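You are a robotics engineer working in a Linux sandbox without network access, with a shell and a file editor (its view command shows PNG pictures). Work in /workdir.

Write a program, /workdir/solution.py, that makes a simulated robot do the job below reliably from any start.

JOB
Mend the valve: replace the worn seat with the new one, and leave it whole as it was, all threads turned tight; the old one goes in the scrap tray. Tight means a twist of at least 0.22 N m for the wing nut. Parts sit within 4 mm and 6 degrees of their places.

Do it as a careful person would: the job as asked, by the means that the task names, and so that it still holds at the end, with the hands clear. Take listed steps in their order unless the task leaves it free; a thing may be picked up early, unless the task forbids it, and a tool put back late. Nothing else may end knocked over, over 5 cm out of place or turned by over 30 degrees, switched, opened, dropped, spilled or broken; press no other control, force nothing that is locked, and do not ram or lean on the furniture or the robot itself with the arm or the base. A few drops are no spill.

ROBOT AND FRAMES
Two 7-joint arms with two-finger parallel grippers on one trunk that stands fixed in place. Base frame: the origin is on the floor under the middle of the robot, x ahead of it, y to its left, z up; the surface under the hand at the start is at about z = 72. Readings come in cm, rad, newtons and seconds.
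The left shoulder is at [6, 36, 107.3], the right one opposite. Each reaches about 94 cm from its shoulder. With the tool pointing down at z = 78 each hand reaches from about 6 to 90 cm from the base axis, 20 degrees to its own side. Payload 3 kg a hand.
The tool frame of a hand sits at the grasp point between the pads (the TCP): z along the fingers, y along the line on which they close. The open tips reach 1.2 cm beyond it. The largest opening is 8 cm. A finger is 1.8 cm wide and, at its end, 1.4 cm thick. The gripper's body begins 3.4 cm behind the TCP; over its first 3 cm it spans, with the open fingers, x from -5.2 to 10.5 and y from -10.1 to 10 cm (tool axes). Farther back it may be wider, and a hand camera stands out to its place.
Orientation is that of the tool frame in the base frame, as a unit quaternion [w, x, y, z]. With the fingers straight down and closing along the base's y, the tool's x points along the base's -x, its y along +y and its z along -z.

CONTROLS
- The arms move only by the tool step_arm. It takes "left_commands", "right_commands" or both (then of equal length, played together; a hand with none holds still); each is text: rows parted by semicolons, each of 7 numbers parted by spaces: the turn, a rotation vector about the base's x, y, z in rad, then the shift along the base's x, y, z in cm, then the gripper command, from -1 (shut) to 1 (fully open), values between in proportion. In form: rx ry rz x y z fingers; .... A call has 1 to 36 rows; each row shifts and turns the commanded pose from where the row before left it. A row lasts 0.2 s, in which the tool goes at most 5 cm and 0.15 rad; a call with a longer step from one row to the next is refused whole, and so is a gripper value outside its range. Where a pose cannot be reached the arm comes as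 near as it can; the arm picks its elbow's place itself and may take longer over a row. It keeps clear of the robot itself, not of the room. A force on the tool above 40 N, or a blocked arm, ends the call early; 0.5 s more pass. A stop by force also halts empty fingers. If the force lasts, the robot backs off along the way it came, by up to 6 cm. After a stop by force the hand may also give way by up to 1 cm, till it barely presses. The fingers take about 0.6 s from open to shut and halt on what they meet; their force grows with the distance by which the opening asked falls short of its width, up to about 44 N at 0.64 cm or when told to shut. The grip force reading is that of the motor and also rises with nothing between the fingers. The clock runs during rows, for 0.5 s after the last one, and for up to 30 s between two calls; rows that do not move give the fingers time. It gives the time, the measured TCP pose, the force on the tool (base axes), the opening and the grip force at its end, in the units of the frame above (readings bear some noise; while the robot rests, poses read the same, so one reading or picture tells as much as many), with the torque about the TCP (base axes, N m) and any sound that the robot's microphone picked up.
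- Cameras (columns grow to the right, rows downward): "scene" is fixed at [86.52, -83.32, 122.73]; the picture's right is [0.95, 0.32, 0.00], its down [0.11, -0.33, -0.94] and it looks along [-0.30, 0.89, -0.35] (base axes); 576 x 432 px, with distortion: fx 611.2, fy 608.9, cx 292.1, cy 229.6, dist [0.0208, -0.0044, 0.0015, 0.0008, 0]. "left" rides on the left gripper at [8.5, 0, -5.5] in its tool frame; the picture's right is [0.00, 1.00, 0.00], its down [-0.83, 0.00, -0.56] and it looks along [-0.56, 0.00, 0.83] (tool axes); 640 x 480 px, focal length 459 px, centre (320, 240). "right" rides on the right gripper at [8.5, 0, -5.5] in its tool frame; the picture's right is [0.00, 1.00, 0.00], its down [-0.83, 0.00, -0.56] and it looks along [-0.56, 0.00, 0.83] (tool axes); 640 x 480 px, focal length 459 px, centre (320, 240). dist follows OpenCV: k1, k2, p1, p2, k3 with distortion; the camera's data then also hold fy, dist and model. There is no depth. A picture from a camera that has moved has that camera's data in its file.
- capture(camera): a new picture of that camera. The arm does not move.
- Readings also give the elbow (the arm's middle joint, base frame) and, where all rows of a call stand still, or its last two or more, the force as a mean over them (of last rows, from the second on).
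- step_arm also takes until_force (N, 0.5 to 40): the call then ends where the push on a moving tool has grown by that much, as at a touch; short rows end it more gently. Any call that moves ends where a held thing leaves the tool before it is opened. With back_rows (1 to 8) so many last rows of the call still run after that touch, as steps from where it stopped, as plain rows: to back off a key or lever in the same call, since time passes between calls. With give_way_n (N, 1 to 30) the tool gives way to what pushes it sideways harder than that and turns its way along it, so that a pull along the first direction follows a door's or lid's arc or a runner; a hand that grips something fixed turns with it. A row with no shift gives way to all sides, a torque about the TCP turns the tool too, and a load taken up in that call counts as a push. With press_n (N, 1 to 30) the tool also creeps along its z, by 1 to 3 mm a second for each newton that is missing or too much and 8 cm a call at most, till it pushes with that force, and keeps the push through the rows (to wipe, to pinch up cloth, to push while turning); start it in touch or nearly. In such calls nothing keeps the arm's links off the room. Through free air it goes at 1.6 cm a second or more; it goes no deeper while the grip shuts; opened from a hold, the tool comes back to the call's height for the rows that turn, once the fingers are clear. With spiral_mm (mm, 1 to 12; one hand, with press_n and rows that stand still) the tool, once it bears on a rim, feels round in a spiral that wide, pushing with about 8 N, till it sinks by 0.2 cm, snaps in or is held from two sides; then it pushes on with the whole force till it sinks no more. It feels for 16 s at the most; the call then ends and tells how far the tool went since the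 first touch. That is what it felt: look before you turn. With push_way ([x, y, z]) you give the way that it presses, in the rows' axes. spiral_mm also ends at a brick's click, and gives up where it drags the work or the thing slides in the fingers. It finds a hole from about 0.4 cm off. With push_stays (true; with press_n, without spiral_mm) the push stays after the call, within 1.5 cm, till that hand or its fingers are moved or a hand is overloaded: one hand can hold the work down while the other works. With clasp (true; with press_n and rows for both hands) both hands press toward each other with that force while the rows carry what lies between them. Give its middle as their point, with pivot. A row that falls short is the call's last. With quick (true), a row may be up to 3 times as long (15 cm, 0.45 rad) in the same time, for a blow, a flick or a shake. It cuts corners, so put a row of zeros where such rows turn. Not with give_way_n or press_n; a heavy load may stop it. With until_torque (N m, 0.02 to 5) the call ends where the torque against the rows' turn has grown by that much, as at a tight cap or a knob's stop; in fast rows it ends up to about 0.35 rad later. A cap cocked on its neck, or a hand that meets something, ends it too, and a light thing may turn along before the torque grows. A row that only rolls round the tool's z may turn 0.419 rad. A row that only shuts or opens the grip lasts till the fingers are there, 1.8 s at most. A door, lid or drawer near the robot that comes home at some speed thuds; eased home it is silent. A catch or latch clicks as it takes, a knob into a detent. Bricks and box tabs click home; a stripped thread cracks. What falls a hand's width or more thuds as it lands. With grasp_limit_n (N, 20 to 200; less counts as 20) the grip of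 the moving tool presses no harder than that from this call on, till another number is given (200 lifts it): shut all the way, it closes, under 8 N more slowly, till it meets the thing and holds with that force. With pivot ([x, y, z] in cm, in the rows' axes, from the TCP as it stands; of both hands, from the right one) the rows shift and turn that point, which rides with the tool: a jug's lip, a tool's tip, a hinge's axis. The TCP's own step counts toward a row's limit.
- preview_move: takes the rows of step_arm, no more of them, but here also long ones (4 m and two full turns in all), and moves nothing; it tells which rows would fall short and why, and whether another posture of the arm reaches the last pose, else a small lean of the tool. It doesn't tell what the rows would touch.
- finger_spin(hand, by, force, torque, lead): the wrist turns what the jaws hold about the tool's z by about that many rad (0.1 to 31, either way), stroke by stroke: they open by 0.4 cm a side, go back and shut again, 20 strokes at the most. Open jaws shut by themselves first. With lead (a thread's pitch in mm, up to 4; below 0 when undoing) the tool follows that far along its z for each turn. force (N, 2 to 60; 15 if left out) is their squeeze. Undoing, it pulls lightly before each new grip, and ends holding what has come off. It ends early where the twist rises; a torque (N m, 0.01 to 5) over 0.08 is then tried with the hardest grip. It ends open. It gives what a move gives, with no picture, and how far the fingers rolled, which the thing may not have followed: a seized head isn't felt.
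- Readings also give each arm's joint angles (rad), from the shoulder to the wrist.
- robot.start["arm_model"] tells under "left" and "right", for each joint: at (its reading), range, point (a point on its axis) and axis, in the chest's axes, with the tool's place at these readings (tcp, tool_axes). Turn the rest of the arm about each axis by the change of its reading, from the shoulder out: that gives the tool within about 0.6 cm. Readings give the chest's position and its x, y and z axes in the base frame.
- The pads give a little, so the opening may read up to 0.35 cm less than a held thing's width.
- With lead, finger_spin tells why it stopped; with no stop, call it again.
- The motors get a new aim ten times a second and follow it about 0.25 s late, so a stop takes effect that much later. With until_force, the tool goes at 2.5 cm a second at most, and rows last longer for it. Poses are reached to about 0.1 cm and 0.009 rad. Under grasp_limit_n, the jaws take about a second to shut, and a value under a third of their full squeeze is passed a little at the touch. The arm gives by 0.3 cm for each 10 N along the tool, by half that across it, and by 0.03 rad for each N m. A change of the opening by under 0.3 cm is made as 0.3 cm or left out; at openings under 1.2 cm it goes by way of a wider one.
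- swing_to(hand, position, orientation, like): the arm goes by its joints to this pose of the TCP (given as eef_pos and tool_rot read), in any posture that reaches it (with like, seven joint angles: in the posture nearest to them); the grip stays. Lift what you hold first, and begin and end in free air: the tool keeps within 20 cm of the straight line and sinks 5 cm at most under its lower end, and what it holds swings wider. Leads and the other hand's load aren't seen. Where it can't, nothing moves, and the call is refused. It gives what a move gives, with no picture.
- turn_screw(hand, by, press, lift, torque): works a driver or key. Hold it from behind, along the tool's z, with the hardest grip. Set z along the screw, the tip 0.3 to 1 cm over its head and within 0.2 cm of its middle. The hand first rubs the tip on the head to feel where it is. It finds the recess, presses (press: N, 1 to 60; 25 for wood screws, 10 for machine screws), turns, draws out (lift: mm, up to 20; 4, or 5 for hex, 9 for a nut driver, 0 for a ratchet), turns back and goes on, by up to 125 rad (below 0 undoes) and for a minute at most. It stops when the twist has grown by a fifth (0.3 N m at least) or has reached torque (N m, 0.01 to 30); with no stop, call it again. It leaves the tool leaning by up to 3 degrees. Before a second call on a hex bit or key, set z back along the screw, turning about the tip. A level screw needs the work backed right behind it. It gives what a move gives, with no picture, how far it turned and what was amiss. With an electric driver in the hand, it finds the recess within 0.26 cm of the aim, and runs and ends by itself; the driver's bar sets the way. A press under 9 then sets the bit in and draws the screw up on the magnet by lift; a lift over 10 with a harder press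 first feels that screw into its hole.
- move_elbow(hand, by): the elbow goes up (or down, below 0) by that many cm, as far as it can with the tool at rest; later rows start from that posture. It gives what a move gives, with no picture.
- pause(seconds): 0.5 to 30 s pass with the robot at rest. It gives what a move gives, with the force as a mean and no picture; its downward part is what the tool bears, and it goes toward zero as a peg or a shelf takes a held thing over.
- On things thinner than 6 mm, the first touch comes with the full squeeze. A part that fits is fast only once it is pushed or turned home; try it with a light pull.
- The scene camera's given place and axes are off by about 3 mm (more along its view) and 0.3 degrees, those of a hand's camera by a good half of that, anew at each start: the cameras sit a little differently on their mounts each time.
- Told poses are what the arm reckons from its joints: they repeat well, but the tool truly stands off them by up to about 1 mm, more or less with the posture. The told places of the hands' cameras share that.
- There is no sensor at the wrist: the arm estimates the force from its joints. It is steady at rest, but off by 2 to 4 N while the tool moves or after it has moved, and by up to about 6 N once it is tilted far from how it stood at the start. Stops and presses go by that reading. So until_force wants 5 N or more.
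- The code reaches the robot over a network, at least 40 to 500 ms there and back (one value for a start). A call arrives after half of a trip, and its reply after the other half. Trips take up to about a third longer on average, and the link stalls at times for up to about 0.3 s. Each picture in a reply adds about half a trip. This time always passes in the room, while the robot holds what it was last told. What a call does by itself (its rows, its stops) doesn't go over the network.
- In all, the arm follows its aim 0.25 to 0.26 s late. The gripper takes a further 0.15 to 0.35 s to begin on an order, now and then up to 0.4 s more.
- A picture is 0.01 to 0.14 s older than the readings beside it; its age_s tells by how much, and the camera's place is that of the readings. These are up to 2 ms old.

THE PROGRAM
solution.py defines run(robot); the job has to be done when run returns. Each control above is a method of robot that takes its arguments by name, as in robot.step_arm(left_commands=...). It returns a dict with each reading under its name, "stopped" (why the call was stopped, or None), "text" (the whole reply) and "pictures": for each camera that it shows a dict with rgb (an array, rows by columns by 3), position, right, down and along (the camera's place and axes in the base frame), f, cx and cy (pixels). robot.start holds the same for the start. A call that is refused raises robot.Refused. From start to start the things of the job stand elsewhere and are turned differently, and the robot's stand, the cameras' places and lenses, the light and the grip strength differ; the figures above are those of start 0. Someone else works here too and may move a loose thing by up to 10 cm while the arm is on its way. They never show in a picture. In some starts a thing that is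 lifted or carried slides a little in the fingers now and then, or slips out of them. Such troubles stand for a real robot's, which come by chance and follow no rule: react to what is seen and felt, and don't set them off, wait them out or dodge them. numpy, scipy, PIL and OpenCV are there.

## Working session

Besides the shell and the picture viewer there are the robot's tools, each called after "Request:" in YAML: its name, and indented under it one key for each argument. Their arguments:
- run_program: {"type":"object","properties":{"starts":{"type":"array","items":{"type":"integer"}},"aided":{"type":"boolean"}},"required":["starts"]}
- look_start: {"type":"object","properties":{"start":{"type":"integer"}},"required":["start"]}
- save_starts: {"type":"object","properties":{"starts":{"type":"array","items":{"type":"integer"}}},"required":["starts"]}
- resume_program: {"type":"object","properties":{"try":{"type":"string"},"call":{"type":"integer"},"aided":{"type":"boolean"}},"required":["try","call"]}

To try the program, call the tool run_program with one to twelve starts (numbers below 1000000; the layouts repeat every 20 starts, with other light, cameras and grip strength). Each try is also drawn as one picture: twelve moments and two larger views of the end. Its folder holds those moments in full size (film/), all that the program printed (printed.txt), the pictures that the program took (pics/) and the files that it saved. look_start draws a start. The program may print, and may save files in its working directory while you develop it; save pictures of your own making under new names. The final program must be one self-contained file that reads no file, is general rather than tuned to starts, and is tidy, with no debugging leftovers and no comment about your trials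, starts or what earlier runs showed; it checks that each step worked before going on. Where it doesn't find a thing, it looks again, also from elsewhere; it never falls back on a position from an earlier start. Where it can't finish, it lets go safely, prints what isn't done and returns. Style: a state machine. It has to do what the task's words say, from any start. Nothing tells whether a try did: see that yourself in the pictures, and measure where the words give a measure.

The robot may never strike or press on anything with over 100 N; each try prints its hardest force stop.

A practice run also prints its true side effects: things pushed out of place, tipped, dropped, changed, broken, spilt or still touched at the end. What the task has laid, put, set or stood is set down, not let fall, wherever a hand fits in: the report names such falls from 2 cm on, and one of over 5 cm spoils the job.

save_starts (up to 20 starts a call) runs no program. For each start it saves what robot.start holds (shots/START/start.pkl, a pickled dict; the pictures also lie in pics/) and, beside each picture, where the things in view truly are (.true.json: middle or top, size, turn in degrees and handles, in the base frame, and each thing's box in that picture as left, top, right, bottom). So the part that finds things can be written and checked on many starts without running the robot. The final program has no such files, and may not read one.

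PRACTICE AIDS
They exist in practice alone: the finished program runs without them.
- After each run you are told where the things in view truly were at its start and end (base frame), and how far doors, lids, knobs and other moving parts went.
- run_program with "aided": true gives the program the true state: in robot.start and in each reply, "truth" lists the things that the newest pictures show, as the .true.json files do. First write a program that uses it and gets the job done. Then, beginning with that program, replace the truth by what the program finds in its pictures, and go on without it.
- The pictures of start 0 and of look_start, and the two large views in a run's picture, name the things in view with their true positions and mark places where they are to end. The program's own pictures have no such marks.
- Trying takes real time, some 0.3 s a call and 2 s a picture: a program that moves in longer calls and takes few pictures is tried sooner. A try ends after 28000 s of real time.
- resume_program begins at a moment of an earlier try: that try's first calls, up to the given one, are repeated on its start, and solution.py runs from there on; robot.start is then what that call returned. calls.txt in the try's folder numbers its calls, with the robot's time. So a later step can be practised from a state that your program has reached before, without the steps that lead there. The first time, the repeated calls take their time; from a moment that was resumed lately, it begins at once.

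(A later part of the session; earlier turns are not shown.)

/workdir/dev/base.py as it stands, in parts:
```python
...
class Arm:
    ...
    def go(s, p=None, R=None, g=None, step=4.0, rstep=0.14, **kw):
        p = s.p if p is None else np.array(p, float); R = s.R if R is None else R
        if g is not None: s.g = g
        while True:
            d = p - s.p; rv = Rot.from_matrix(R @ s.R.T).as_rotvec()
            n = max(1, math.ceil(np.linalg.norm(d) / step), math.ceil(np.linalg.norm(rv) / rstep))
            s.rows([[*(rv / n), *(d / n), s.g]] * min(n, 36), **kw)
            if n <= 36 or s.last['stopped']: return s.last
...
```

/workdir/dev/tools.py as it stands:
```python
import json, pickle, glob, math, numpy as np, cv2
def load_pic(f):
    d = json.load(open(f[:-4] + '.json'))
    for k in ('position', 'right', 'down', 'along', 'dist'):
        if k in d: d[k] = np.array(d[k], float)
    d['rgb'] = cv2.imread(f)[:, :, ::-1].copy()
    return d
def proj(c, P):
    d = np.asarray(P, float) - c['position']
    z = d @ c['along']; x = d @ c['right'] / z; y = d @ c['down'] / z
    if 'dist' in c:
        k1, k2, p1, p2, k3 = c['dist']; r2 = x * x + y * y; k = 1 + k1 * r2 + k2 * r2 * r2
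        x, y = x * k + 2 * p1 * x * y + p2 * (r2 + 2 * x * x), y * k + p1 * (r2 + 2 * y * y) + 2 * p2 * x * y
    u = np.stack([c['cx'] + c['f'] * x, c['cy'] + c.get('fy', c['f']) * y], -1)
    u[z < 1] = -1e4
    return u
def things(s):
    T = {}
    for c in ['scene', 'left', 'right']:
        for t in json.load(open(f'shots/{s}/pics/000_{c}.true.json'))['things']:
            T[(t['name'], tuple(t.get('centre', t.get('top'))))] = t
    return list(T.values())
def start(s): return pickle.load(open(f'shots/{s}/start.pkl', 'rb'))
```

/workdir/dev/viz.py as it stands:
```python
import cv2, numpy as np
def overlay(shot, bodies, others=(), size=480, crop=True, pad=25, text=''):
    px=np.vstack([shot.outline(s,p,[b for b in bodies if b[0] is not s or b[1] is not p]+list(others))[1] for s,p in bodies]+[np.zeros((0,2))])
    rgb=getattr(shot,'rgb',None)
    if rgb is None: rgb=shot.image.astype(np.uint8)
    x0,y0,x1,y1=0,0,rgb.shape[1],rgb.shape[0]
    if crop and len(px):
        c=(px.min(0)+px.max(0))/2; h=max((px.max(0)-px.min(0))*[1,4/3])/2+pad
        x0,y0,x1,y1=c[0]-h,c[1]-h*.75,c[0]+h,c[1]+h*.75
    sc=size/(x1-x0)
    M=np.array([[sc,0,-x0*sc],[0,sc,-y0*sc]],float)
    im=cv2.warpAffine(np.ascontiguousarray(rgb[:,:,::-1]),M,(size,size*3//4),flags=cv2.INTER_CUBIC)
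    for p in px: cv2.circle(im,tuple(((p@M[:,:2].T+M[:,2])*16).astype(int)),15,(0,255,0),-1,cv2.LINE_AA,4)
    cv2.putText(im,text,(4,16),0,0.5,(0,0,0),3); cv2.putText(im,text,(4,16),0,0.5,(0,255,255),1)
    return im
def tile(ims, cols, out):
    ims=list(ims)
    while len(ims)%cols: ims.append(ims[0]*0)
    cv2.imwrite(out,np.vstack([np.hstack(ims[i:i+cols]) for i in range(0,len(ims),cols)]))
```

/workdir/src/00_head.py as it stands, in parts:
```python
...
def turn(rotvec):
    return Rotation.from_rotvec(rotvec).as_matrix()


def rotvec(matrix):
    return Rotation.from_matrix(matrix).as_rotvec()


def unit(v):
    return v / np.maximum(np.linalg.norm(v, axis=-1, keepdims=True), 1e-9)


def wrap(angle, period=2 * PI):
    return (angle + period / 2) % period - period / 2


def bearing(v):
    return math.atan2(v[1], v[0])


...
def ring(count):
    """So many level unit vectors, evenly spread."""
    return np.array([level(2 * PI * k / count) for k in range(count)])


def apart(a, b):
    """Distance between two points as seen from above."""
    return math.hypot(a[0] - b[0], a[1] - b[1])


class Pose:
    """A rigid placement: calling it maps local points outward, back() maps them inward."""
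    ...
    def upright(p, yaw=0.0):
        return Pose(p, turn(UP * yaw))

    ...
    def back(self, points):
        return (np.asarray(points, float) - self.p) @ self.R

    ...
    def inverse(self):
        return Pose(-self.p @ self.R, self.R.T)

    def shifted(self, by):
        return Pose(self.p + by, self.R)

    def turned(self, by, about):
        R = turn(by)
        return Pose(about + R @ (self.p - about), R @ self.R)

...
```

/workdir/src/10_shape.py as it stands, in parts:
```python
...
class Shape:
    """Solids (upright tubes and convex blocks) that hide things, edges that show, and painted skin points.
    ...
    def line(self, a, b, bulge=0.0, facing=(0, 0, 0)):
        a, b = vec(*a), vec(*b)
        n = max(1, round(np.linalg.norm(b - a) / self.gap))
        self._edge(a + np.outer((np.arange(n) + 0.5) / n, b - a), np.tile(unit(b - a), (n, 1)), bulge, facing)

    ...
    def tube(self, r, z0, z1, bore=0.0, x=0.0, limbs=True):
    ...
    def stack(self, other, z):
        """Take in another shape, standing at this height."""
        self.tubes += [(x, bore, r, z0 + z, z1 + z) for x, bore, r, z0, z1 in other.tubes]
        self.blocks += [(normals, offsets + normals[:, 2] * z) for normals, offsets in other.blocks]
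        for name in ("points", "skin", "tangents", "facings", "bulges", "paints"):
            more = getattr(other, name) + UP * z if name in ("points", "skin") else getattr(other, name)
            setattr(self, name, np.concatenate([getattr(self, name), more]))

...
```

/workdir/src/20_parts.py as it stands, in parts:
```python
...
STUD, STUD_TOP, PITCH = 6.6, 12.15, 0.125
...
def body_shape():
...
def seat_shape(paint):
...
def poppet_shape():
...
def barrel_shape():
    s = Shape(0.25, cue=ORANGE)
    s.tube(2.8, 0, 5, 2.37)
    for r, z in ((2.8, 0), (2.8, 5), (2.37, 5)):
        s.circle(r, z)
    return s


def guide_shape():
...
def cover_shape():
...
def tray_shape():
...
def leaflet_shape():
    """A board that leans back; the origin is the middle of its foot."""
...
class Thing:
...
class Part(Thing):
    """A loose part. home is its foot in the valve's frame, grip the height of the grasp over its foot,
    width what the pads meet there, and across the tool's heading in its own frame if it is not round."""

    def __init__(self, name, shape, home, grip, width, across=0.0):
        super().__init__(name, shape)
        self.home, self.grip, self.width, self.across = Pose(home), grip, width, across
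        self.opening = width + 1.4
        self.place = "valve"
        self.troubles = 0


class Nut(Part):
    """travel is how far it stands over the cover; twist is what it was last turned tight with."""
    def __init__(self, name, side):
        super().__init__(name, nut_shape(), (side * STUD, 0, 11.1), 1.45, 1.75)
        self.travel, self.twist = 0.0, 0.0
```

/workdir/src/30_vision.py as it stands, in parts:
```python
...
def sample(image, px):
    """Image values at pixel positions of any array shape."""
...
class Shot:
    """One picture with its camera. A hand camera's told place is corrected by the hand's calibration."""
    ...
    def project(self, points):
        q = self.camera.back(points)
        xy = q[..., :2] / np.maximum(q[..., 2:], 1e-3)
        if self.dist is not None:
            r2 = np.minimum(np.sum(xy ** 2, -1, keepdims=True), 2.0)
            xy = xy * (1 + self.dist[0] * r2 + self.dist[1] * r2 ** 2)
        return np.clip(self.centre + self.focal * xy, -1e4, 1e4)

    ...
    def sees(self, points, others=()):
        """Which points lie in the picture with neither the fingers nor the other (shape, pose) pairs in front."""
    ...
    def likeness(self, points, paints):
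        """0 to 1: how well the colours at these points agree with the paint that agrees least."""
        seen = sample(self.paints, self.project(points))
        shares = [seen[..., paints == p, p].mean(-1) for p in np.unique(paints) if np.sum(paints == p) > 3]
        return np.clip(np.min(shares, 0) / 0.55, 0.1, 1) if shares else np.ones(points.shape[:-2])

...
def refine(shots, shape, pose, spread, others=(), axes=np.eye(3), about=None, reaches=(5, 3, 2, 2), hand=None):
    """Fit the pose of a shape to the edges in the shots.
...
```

View /workdir/tmp/a.png

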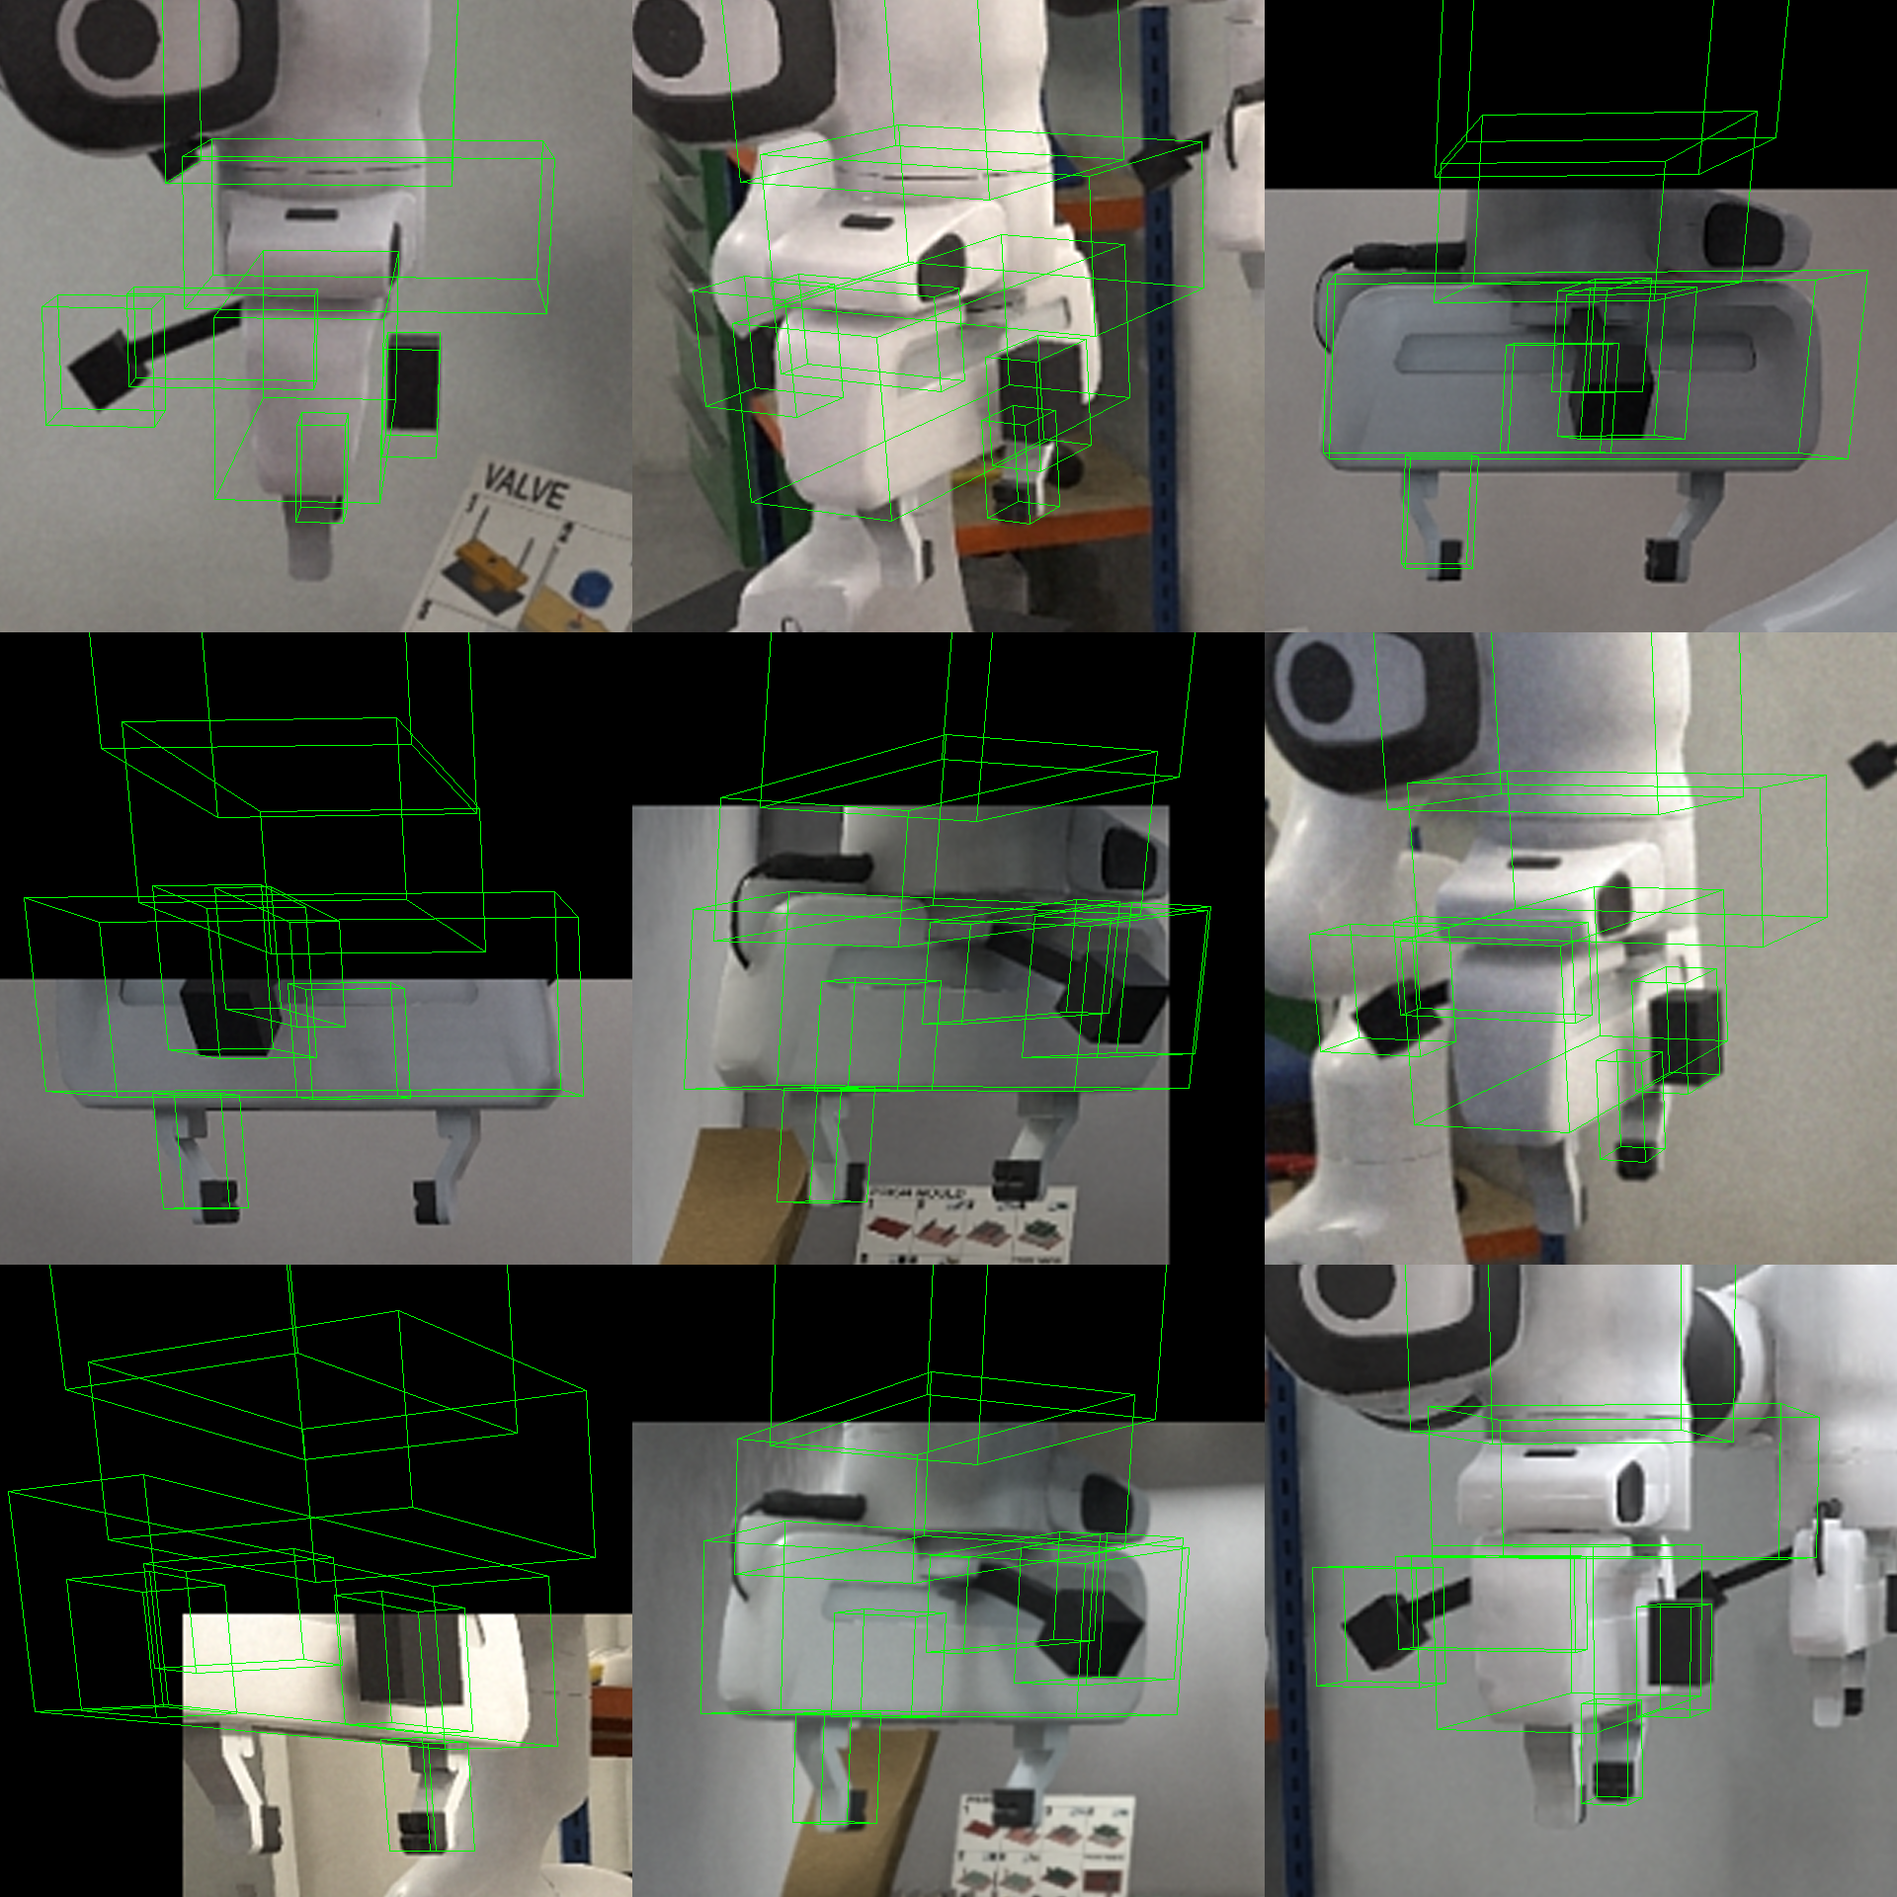

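```bash
cd /workdir && cat > src/40_hand.py <<'E'


# --------------------------------------------------------------------------------------- hands

TIP = 1.19
HAND_BLOCKS = np.array([
    ((-2.5, -10.2, -6.0), (2.5, 10.2, -3.4)), ((-3.2, -10.4, -10.5), (3.2, 10.4, -6.0)),
    ((-5.3, -2.2, -8.1), (-3.0, 2.2, -4.1)), ((7.0, -1.4, -8.3), (10.8, 1.4, -4.6)),
    ((2.0, -0.7, -10.0), (8.0, 0.7, -6.2)), ((-4.6, -9.0, -16.0), (4.6, 9.0, -10.0)),
    ((-5.0, -5.0, -29.0), (5.0, 5.0, -15.0))])
EYE, GAZE = vec(8.5, 0, -5.5), vec(-0.487, 0, 0.873)


class Trouble(Exception):
    """A step did not work out as it should."""


class Lost(Trouble):
    """The part is no longer between the fingers."""


def attitude(heading, pitch=0.0):
    """Fingers down and the camera looking toward heading; pitch tips the fingers that way too."""
    return turn(UP * heading) @ turn((0, -pitch, 0)) @ np.diag([-1.0, 1.0, -1.0])


def heading_of(tool):
    return bearing(-tool.R[:, 0])


def viewpoint(target, distance, heading, pitch=0.0):
    """The tool pose that has the target in the middle of the picture above the fingers."""
    R = attitude(heading, pitch)
    return Pose(target - R @ (EYE + distance * GAZE), R)


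def gap_to_blocks(points, blocks):
    outside = np.maximum(np.maximum(blocks[:, 0] - points[:, None], points[:, None] - blocks[:, 1]), 0)
    return math.sqrt(np.min(np.einsum("pbk,pbk->pb", outside, outside), initial=100.0))


class Hand:
    """One arm. pose is where the tool is, aim where it has been sent, and hold the held part's pose in the tool."""

    def __init__(self, robot, side):
        self.robot, self.side = robot, side
        self.mirror = 1 if side == "right" else -1
        model = robot.start["arm_model"][side]
        joints = np.array(model["point"])
        self.shoulder = vec(*robot.start["chest position"]) + joints[1] @ np.array(robot.start["chest axes"])
        self.span = np.linalg.norm(joints[3] - joints[1]) + np.linalg.norm(joints[5] - joints[3])
        reach = vec(*model["tcp"]) - joints[5]
        self.length = abs(reach @ model["axis"][6])
        self.offset = math.sqrt(reach @ reach - self.length ** 2)
        self.roll_middle, self.roll_play = np.mean(model["range"][6]), np.ptp(model["range"][6]) / 2
        self.calibration = Pose()
        self.part = self.hold = None
        self._read(robot.start)
        self.aim, self.opening = self.pose, self.width

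    def _read(self, reply):
        def reading(name):
            return np.array(reply[f"{self.side}_{name}"], float)

        self.pose = Pose(reading("eef_pos"), Rotation.from_quat(np.roll(reading("tool_rot"), -1)).as_matrix())
        self.width, self.force, self.twist = float(reading("grip_width")), reading("ft_force"), reading("moment")[2]
        if self.part:
            self.part.pose = self.pose * self.hold

    def look(self):
        return Shot(self.robot.capture(camera=self.side)["pictures"][self.side], self)

    def wrist(self, tool):
        """The wrist's middle for this tool pose, with x pointing from the tool's axis back to the arm."""
        along = tool.R[:, 2]
        top = tool.p - self.length * along
        across = unit(np.cross(along, self.shoulder - top))
        inward = np.cross(across, along)
        return Pose(top + self.offset * inward, np.column_stack([inward, across, along]))

    def roll(self, tool):
        """How far the last joint is from the middle of its range; it grows with the heading."""
        x, y, _ = self.wrist(tool).R[:, 0] @ tool.R
        return wrap(math.atan2(y, x) + self.mirror * self.roll_middle)

    def spare_reach(self, tool):
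        return self.span - np.linalg.norm(self.wrist(tool).p - self.shoulder)

    def reaches(self, tool):
        return (self.spare_reach(tool) > 0.4 and abs(self.roll(tool)) < self.roll_play - 0.3
                and apart(tool.p, self.shoulder) > 28)

    def clearance(self, tool, opening, cloud, level_z):
        """The least room between the hand at this pose and the points or the bench. Its very tips are left out."""
        fingers = np.array([((-1.1, opening / 2, z0), (1.1, opening / 2 + thick, z1))
                            for z0, z1, thick in ((0, 0.6, 1.9), (-1, 0, 2.4), (-3.4, -1, 2.8))])
        cloud = cloud[(cloud[:, 2] > tool.p[2] - 5) & (np.linalg.norm(cloud - tool((0, 0, -10)), axis=1) < 28)]
        local, wrist = tool.back(cloud), self.wrist(tool).back(cloud)
        near = local[np.linalg.norm(local[:, :2], axis=1) < 15]
        sinks = np.minimum(HAND_BLOCKS[:, 0] * tool.R[2], HAND_BLOCKS[:, 1] * tool.R[2]).sum(1)
        return min(gap_to_blocks(near, HAND_BLOCKS),
                   gap_to_blocks(np.column_stack([near[:, 0], np.abs(near[:, 1]), near[:, 2]]), fingers),
                   np.maximum(np.hypot(wrist[:, 0], wrist[:, 2]) - 5.3, np.abs(wrist[:, 1]) - 10).min(initial=10.0),
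                   tool.p[2] + sinks.min() - level_z)

    def route(self, start, goal, stride=3.0, swing=0.14):
        """Poses, one for each row, from start to goal; the tool turns the way that the wrist can go."""
        spin = self.roll(goal) - self.roll(start) + wrap(bearing(goal.p - self.shoulder) - bearing(start.p - self.shoulder))
        spin += wrap(heading_of(goal) - heading_of(start) - spin)
        lean = rotvec(turn(-UP * spin) @ goal.R @ start.R.T)
        rows = math.ceil(max(np.linalg.norm(goal.p - start.p) / stride, (abs(spin) + np.linalg.norm(lean)) / swing, 1))
        return [Pose(start.p + t * (goal.p - start.p), turn(UP * spin * t) @ turn(lean * t) @ start.R)
                for t in np.arange(1, rows + 1) / rows]

    def play(self, path, openings=None, **until):
        """Lead the tool through the poses. Returns why it was stopped on the way, if it was."""
        openings = openings or [self.opening] * len(path)
        stopped = None
        for first in range(0, len(path), 36):
            poses = [self.aim] + path[first:first + 36]
            rows = [(*rotvec(b.R @ a.R.T), *(b.p - a.p), opening / 4 - 1)
                    for a, b, opening in zip(poses, poses[1:], openings[first:])]
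            text = "; ".join(" ".join(f"{value:.5f}" for value in row) for row in rows)
            reply = self.robot.step_arm(**{f"{self.side}_commands": text}, **until)
            self._read(reply)
            self.aim, self.opening, stopped = poses[-1], openings[first + len(rows) - 1], reply["stopped"]
            if stopped:
                self.aim = self._nearest_on(poses)
                break
        if self.part and self.width < self.part.width - 0.6:
            raise Lost(f"the {self.part.name} slipped out of the fingers")
        return stopped

    def _nearest_on(self, poses):
        """Where a stopped move leaves the aim: on its way, as far along as the tool got."""
        def step(a, b):
            return np.concatenate([b.p - a.p, 10 * rotvec(b.R @ a.R.T)])

        options = []
        for a, b in zip(poses, poses[1:]):
            way, got = step(a, b), step(a, self.pose)
            part = way * np.clip(way @ got / (way @ way + 1e-9), 0, 1)
            options.append((np.linalg.norm(got - part), Pose(a.p + part[:3], turn(part[3:] / 10) @ a.R)))
        miss, aim = min(options, key=lambda option: option[0])
        return aim if miss < 0.5 else self.pose

    def follow(self, path, opening=None):
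        """Go along a path through free air, and make sure that the tool got to its end."""
        stopped = self.play(path, None if opening is None else [opening] * len(path))
        if stopped or np.linalg.norm(self.pose.p - self.aim.p) > 1.0:
            self.aim = self.aim if stopped else self.pose
            raise Trouble(f"the {self.side} hand did not get through ({stopped or 'out of reach'})")

    def move(self, goal, stride=3.0):
        self.follow(self.route(self.aim, goal, stride))

    def settle(self, goal):
        """Move to a pose close by, and take out what error is left."""
        self.move(goal, 2.0)
        for _ in range(2):
            if apart(self.pose.p, goal.p) > 0.09 or np.linalg.norm(rotvec(self.pose.R @ goal.R.T)) > 0.015:
                self.aim = Pose(self.aim.p + 0.8 * (self.pose.p - self.aim.p), self.pose.R)
                self.move(goal)

    def feel(self, by, force=6.0, gently=0.0):
        """Shift up or down by so much, the last stretch gently. True if something stopped the tool."""
        goal = self.aim.shifted(UP * by)
        slow = goal.shifted(UP * min(gently, abs(by)) * -np.sign(by))
        path = self.route(self.aim, slow, 0.4) + (self.route(slow, goal, 0.12) if gently else [])
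        return bool(self.play(path, until_force=force))

    def grip(self, opening):
        self.play([self.aim] * 2, [opening] * 2)
E
cat > src/50_bench.py <<'E'


# --------------------------------------------------------------------------------------- bench

CELL, CELLS = 0.5, 161
HEADINGS = np.arange(36) * PI / 18


class Bench:
    """What is known of the valve and of all that stands around it, and where a hand has room."""

    def __init__(self):
        self.valve = Thing("valve", body_shape())
        self.tray = Thing("scrap tray", tray_shape())
        self.leaflet = Thing("leaflet", leaflet_shape())
        self.worn = Part("worn seat", seat_shape(GREY), (0, 0, 4.5), 1.42, 4.1)
        self.new = Part("new seat", seat_shape(BLUE), (0, 0, 4.5), 1.42, 4.1)
        self.new.place = "bench"
        self.cover = Part("cover", cover_shape(), (0, 0, 10.3), 3.5, 3.5, across=PI / 2)
        self.nuts = [Nut("first wing nut", -1), Nut("second wing nut", 1)]
        self.stack = [Part("poppet", poppet_shape(), (0, 0, 5.3), 4.6, 1.15),
                      Part("barrel", barrel_shape(), (0, 0, 4.5), 3.8, 5.5),
                      Part("stem guide", guide_shape(), (0, 0, 9.0), 1.87, 5.5), self.cover] + self.nuts
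        self.parts = [self.worn, self.new] + self.stack
        self.whole = body_shape()
        for part in self.stack[1:4]:
            self.whole.stack(part.shape, part.home.p[2])
        self.cells = self.bare = None

    @property
    def level(self):
        return self.valve.pose.p[2]

    def things(self, *but):
        return [thing for thing in [self.valve, self.tray, self.leaflet] + self.parts if thing.pose and thing not in but]

    def bodies(self, *but):
        return [(thing.shape, thing.pose) for thing in self.things(*but)]

    def cloud(self, *but):
        return np.vstack([pose(shape.skin) for shape, pose in self.bodies(*but)] + [np.zeros((0, 3))])

    def home(self, part):
        return self.valve.pose * part.home

    def place_valve(self, pose):
        """Take the valve, still whole, to stand there, and all else to stand on the same level."""
        for thing in self.things():
            thing.pose = thing.pose.shifted(UP * (pose.p[2] - self.level))
        self.valve.pose = pose
        for part in self.parts:
            if part.place == "valve":
                part.pose = Pose(self.home(part).p, part.pose.R if part.pose and part in self.nuts else pose.R)

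    def in_tray(self, point):
        return bool(self.tray.pose and np.all(np.abs(self.tray.pose.back(point)[:2]) < (4.7, 5.7)))

    def map_bare(self, shots):
        """Mark the cells that show as plain bench, with no edge between them and the valve."""
        steps = (np.arange(CELLS) - CELLS // 2) * CELL
        self.cells = self.valve.pose(np.dstack([*np.meshgrid(steps, steps, indexing="ij"), np.zeros((CELLS, CELLS))]))
        plain, marked = np.zeros((2, CELLS, CELLS), bool)
        for shot in shots:
            seen = shot.sees(self.cells.reshape(-1, 3), self.bodies()).reshape(CELLS, CELLS)
            seen = ndimage.binary_erosion(seen, iterations=2)
            px = shot.project(self.cells)
            shade = cv2.medianBlur(np.log(sample(cv2.GaussianBlur(shot.image, (0, 0), 2), px) + 12), 3)
            slope = np.sqrt(sum(cv2.Sobel(shade, cv2.CV_32F, *d) ** 2 for d in ((1, 0), (0, 1))).mean(2)) / 8
            even = (slope < 0.03) & (sample(shot.paints, px)[..., GREY] > 0.5)
            plain |= seen & even
            marked |= seen & ~even
        labels, _ = ndimage.label(ndimage.binary_erosion(plain & ~marked, iterations=2))
        beside = labels[np.linalg.norm(self.cells - self.valve.pose.p, axis=2) < 13]
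        self.bare = ndimage.binary_dilation(np.isin(labels, beside[beside > 0]), iterations=2)

    def cell_of(self, points):
        index = np.rint(self.valve.pose.back(points)[..., :2] / CELL).astype(int) + CELLS // 2
        return tuple(np.moveaxis(index.clip(0, CELLS - 1), -1, 0))

    def spots(self, part):
        """Poses on the bare bench with room for the part, the handiest first."""
        clear = np.ones_like(self.bare)
        clear[self.cell_of(self.cloud(part))] = False
        edge = ndimage.distance_transform_edt(self.bare) * CELL
        room = np.minimum(edge + 1.5, ndimage.distance_transform_edt(clear) * CELL)
        places = self.cells[::3, ::3][room[::3, ::3] > 4]
        cost = 0.1 * np.linalg.norm(places - self.valve.pose.p, axis=1) + 0.3 * np.maximum(8 - edge[self.cell_of(places)], 0)
        if part.shape.height > 4:
            for thing in (self.new, self.tray):
                if thing.pose and thing is not part:
                    cost += 0.4 * np.maximum(14 - np.linalg.norm(places - thing.pose.p, axis=1), 0)
        found = []
        for yaw in self.valve.pose.yaw + np.arange(6) * PI / 6 if part is self.cover else [part.pose.yaw]:
            least = room[self.cell_of(places[:, None] + Pose.upright((0, 0, 0), yaw)(part.shape.skin[::7]))].min(1)
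            found += [(c + 0.6 * max(5.5 - r, 0), p, yaw) for c, r, p in zip(cost, least, places) if r > 2.5]
        return [Pose.upright(p, yaw) for _, p, yaw in sorted(found, key=lambda spot: spot[0])]

    def strain(self, hand, tool, opening, cloud):
        """How awkward it is for the hand to come down to this pose; infinite if it cannot."""
        room = 2.5
        for rise in (0, 2, 5, 9):
            raised = tool.shifted(UP * rise)
            if room < 0.3 or not hand.reaches(raised):
                return math.inf
            room = min(room, hand.clearance(raised, opening, cloud, self.level))
        return (1.5 * (2.5 - room) + 0.4 * abs(hand.roll(tool) - hand.roll(hand.aim))
                + 0.5 * max(2.5 - hand.spare_reach(tool), 0) + max(abs(hand.roll(tool)) - 2.0, 0))

    def grasps(self, hand, part, pitch):
        """Tool poses that take the part with this pitch, each with its strain, the easiest first."""
        cloud = self.cloud(part)
        point = part.pose((0, 0, part.grip)) + UP * max(TIP * math.cos(pitch) + abs(math.sin(pitch)) - TIP, 0)
        headings = HEADINGS if part.across is None else part.pose.yaw + part.across + vec(0, PI)
        tools = [Pose(point, attitude(heading, pitch)) for heading in headings]
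        return feasible((self.strain(hand, tool, part.opening, cloud), tool) for tool in tools)

    def placings(self, hand, part, hold, target, period):
        """Poses of the part that match the target up to turns by period, each with its strain, the easiest first."""
        cloud = self.cloud(part)
        spins = np.arange(0, 2 * PI - 0.01, period) if period else HEADINGS
        poses = [target.turned(UP * spin, target.p) for spin in spins]
        return feasible((self.strain(hand, pose * hold.inverse(), part.opening, cloud) + 2.0 * bool(period and spin), pose)
                        for pose, spin in zip(poses, spins))

    def room_along(self, hand, path, opening):
        """The least room that the hand and its load have along the path."""
        cloud = self.cloud(hand.part)
        room = math.inf
        for tool in path:
            room = min(room, hand.clearance(tool, opening, cloud, self.level) - 0.6)
            if hand.part:
                skin, pose = hand.part.shape.skin, tool * hand.hold
                room = min(room, gap_to_blocks(pose.back(cloud), np.array([(skin.min(0), skin.max(0))])),
                           pose(skin)[:, 2].min() - self.level - 2.0)
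            if room < 1.2:
                break
        return room

    def travel(self, hand, goal, opening=None):
        """Bring the hand to the goal: straight if the way is free, else over the top of things."""
        start, widest = hand.aim, max(hand.opening, opening or 0, hand.width)
        path = hand.route(start, goal)
        if self.room_along(hand, [start] + path, widest) < 1.2:
            for z in max(start.p[2], goal.p[2]) + np.arange(0, 36, 1.5):
                up, over = (pose.shifted(UP * (z - pose.p[2])) for pose in (start, goal))
                across = [up] + hand.route(up, over) + [over]
                if self.room_along(hand, across, widest) >= 1.2:
                    break
            path = hand.route(start, up) + across + hand.route(over, goal)
        hand.follow(path, opening)


def feasible(options):
    return sorted((option for option in options if option[0] < math.inf), key=lambda option: option[0])
E
python3 - <<'E'
p='/workdir/src/20_parts.py'
s=open(p).read()
s=s.replace('''    def __init__(self, name, shape, home, grip, width, across=0.0):''','''    def __init__(self, name, shape, home, grip, width, across=None):''')
s=s.replace("width what the pads meet there, and across the tool's heading in its own frame if it is not round.","width what the pads meet there, and across the tool's heading in its frame if only one will do.")
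s=s.replace("(side * STUD, 0, 11.1), 1.45, 1.75)","(side * STUD, 0, 11.1), 1.45, 1.7, across=0.0)")
s=s.replace('''    s = Shape(0.25, cue=ORANGE)
    s.tube(2.15, 0, 0.5, 1.61, limbs=False)''','''    s = Shape(0.25, PI / 2, ORANGE)
    for out in ring(4):
        for side in (-0.15, 0.15):
            s.line(*(r * out + side * np.cross(UP, out) + 1.3 * UP for r in (1.1, 1.6)))
    s.tube(2.15, 0, 0.5, 1.61, limbs=False)''')
open(p,'w').write(s)
E
cat > dev/t3.py <<'E'
import sys,time; sys.path.insert(0,'dev')
from tools import *
from viz import *
for f in ('00_head','10_shape','20_parts','30_vision','40_hand','50_bench'): exec(open(f'src/{f}.py').read())
MOUNT=Pose((8.49,0,-5.46),Rotation.from_matrix(np.array([[0,-.8269,-.5623],[1,0,0],[0,-.5623,.8269]])).as_matrix())
class H: calibration=Pose(); width=8; pose=None
hand=H()
def S(run,i,w):
    p=load_pic(f'runs/{run:03d}_start0/pics/{i:03d}_right.png'); hand.width=w; hand.pose=Shot(p).told*MOUNT.inverse(); s=Shot(p,hand); s.rgb=p['rgb']; s.tool=hand.pose; return s
b=Bench(); V=Pose.upright((67.105,-14.78,72),-PI/4)
f=refine([S(3,i,8) for i in (22,24,27,29)]+[S(4,i,4) for i in (3,6)],b.whole,V,vec(.3,.3,.02,0,0,.01),hand=hand,reaches=(6,4,3,2,2)); print(f.pose.p,f.score,hand.calibration.p)
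b.place_valve(f.pose)
pop,bar,gui,cov,n1,n2=b.stack
ims=[]
IN=vec(.3,.1,.3,.04,.12,.3)
for run,i,part,grip,h in ((6,128,n1,1.3,0.3),(6,135,n1,1.3,0.3),(8,422,n1,1.3,0),(8,425,n1,1.3,0),(6,208,cov,3.5,PI/2),(6,211,cov,3.5,PI/2),(6,215,cov,3.5,PI/2),(8,405,cov,3.5,PI/2),(7,237,gui,1.85,.61),(7,239,gui,1.85,.61),(7,243,gui,1.85,.61),(8,387,gui,1.85,.61),(7,259,bar,3.8,0),(7,261,bar,3.8,0),(7,265,bar,3.8,0),(8,369,bar,3.8,0),(7,280,pop,4.6,0),(7,282,pop,4.6,0),(8,351,pop,4.6,0),(8,353,pop,4.6,0),(7,305,b.worn,1.35,0),(7,307,b.worn,1.35,0),(7,311,b.worn,1.35,0)):
    s=S(run,i,part.width); pose=Pose.upright(s.tool.p-UP*grip,heading_of(s.tool)-h)
    f=refine([s],part.shape,pose,IN,axes=s.tool.R,about=s.tool.p,reaches=(10,6,4,3,2,2))
    print(i,part.name,'%.2f'%f.score,s.tool.back(f.pose.p).round(2),np.degrees(rotvec(f.pose.R@pose.R.T)@s.tool.R).round(1),'like %.2f'%s.likeness(*s.skin(part.shape,f.pose)))
    ims.append(overlay(s,[(part.shape,f.pose)],text=str(i)))
tile(ims,4,'tmp/a.png')
E
python3 dev/t3.py
```

```text
[ 67.08384525 -14.89145764  71.99479219] 0.7891018604817388 [-0.0761478   0.00108443  0.06088085]
128 first wing nut 0.54 [ 0.13 -0.    1.3 ] [-0.1  0.7  1.8] like 1.00
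135 first wing nut 0.52 [ 0.05 -0.03  1.35] [0.2 0.5 1.9] like 1.00
422 first wing nut 0.61 [ 0.14 -0.04  1.27] [-0.7  1.6  0.6] like 1.00
425 first wing nut 0.65 [ 0.13 -0.05  1.28] [-0.4  1.   0.3] like 1.00
208 cover 0.79 [ 0.04 -0.04  3.5 ] [ 0.2 -0.1 -0.1] like 1.00
211 cover 0.85 [ 0.02 -0.04  3.52] [ 0.3 -0.5 -0.1] like 1.00
215 cover 0.84 [ 0.02 -0.03  3.52] [ 0.2 -0.6  0. ] like 1.00
405 cover 0.82 [ 0.03 -0.02  3.4 ] [ 0.3 -0.7 -0. ] like 1.00
237 stem guide 0.82 [-0.13 -0.07  1.91] [ 0.1 -0.4 -1.5] like 1.00
239 stem guide 0.86 [-0.14 -0.07  1.91] [ 0.3 -0.5 -1.3] like 1.00
243 stem guide 0.84 [-0.13 -0.07  1.91] [-0.3 -0.4 -1.9] like 1.00
387 stem guide 0.86 [-0.04 -0.08  1.81] [ 0.1 -0.2  1.8] like 1.00
259 barrel 0.70 [ 0.06 -0.07  3.71] [-0.   0.2  0. ] like 1.00
261 barrel 0.83 [ 0.04 -0.06  3.75] [-0.2  0.6  0.1] like 1.00
265 barrel 0.83 [ 0.07 -0.07  3.65] [ 0.  -0.4  0. ] like 1.00
369 barrel 0.84 [-0.02 -0.06  3.82] [-0.1  0.4  0. ] like 1.00
280 poppet 0.42 [ 0.06 -0.1   4.6 ] [-0.1  0.7  2.3] like 1.00
282 poppet 0.41 [ 0.07 -0.09  4.59] [-0.3  1.   3. ] like 1.00
351 poppet 0.78 [-0.13 -0.05  4.55] [-0.1  0.   1.3] like 1.00
353 poppet 0.77 [-0.13 -0.05  4.55] [-0.2  0.1  1.6] like 1.00
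305 worn seat 0.70 [ 0.06 -0.07  1.32] [-0.2  0.1  5.1] like 1.00
307 worn seat 0.69 [ 0.06 -0.07  1.33] [-0.2  0.1  4.3] like 1.00
311 worn seat 0.67 [ 0.07 -0.07  1.32] [ 0.4 -0.4  3.9] like 1.00
```

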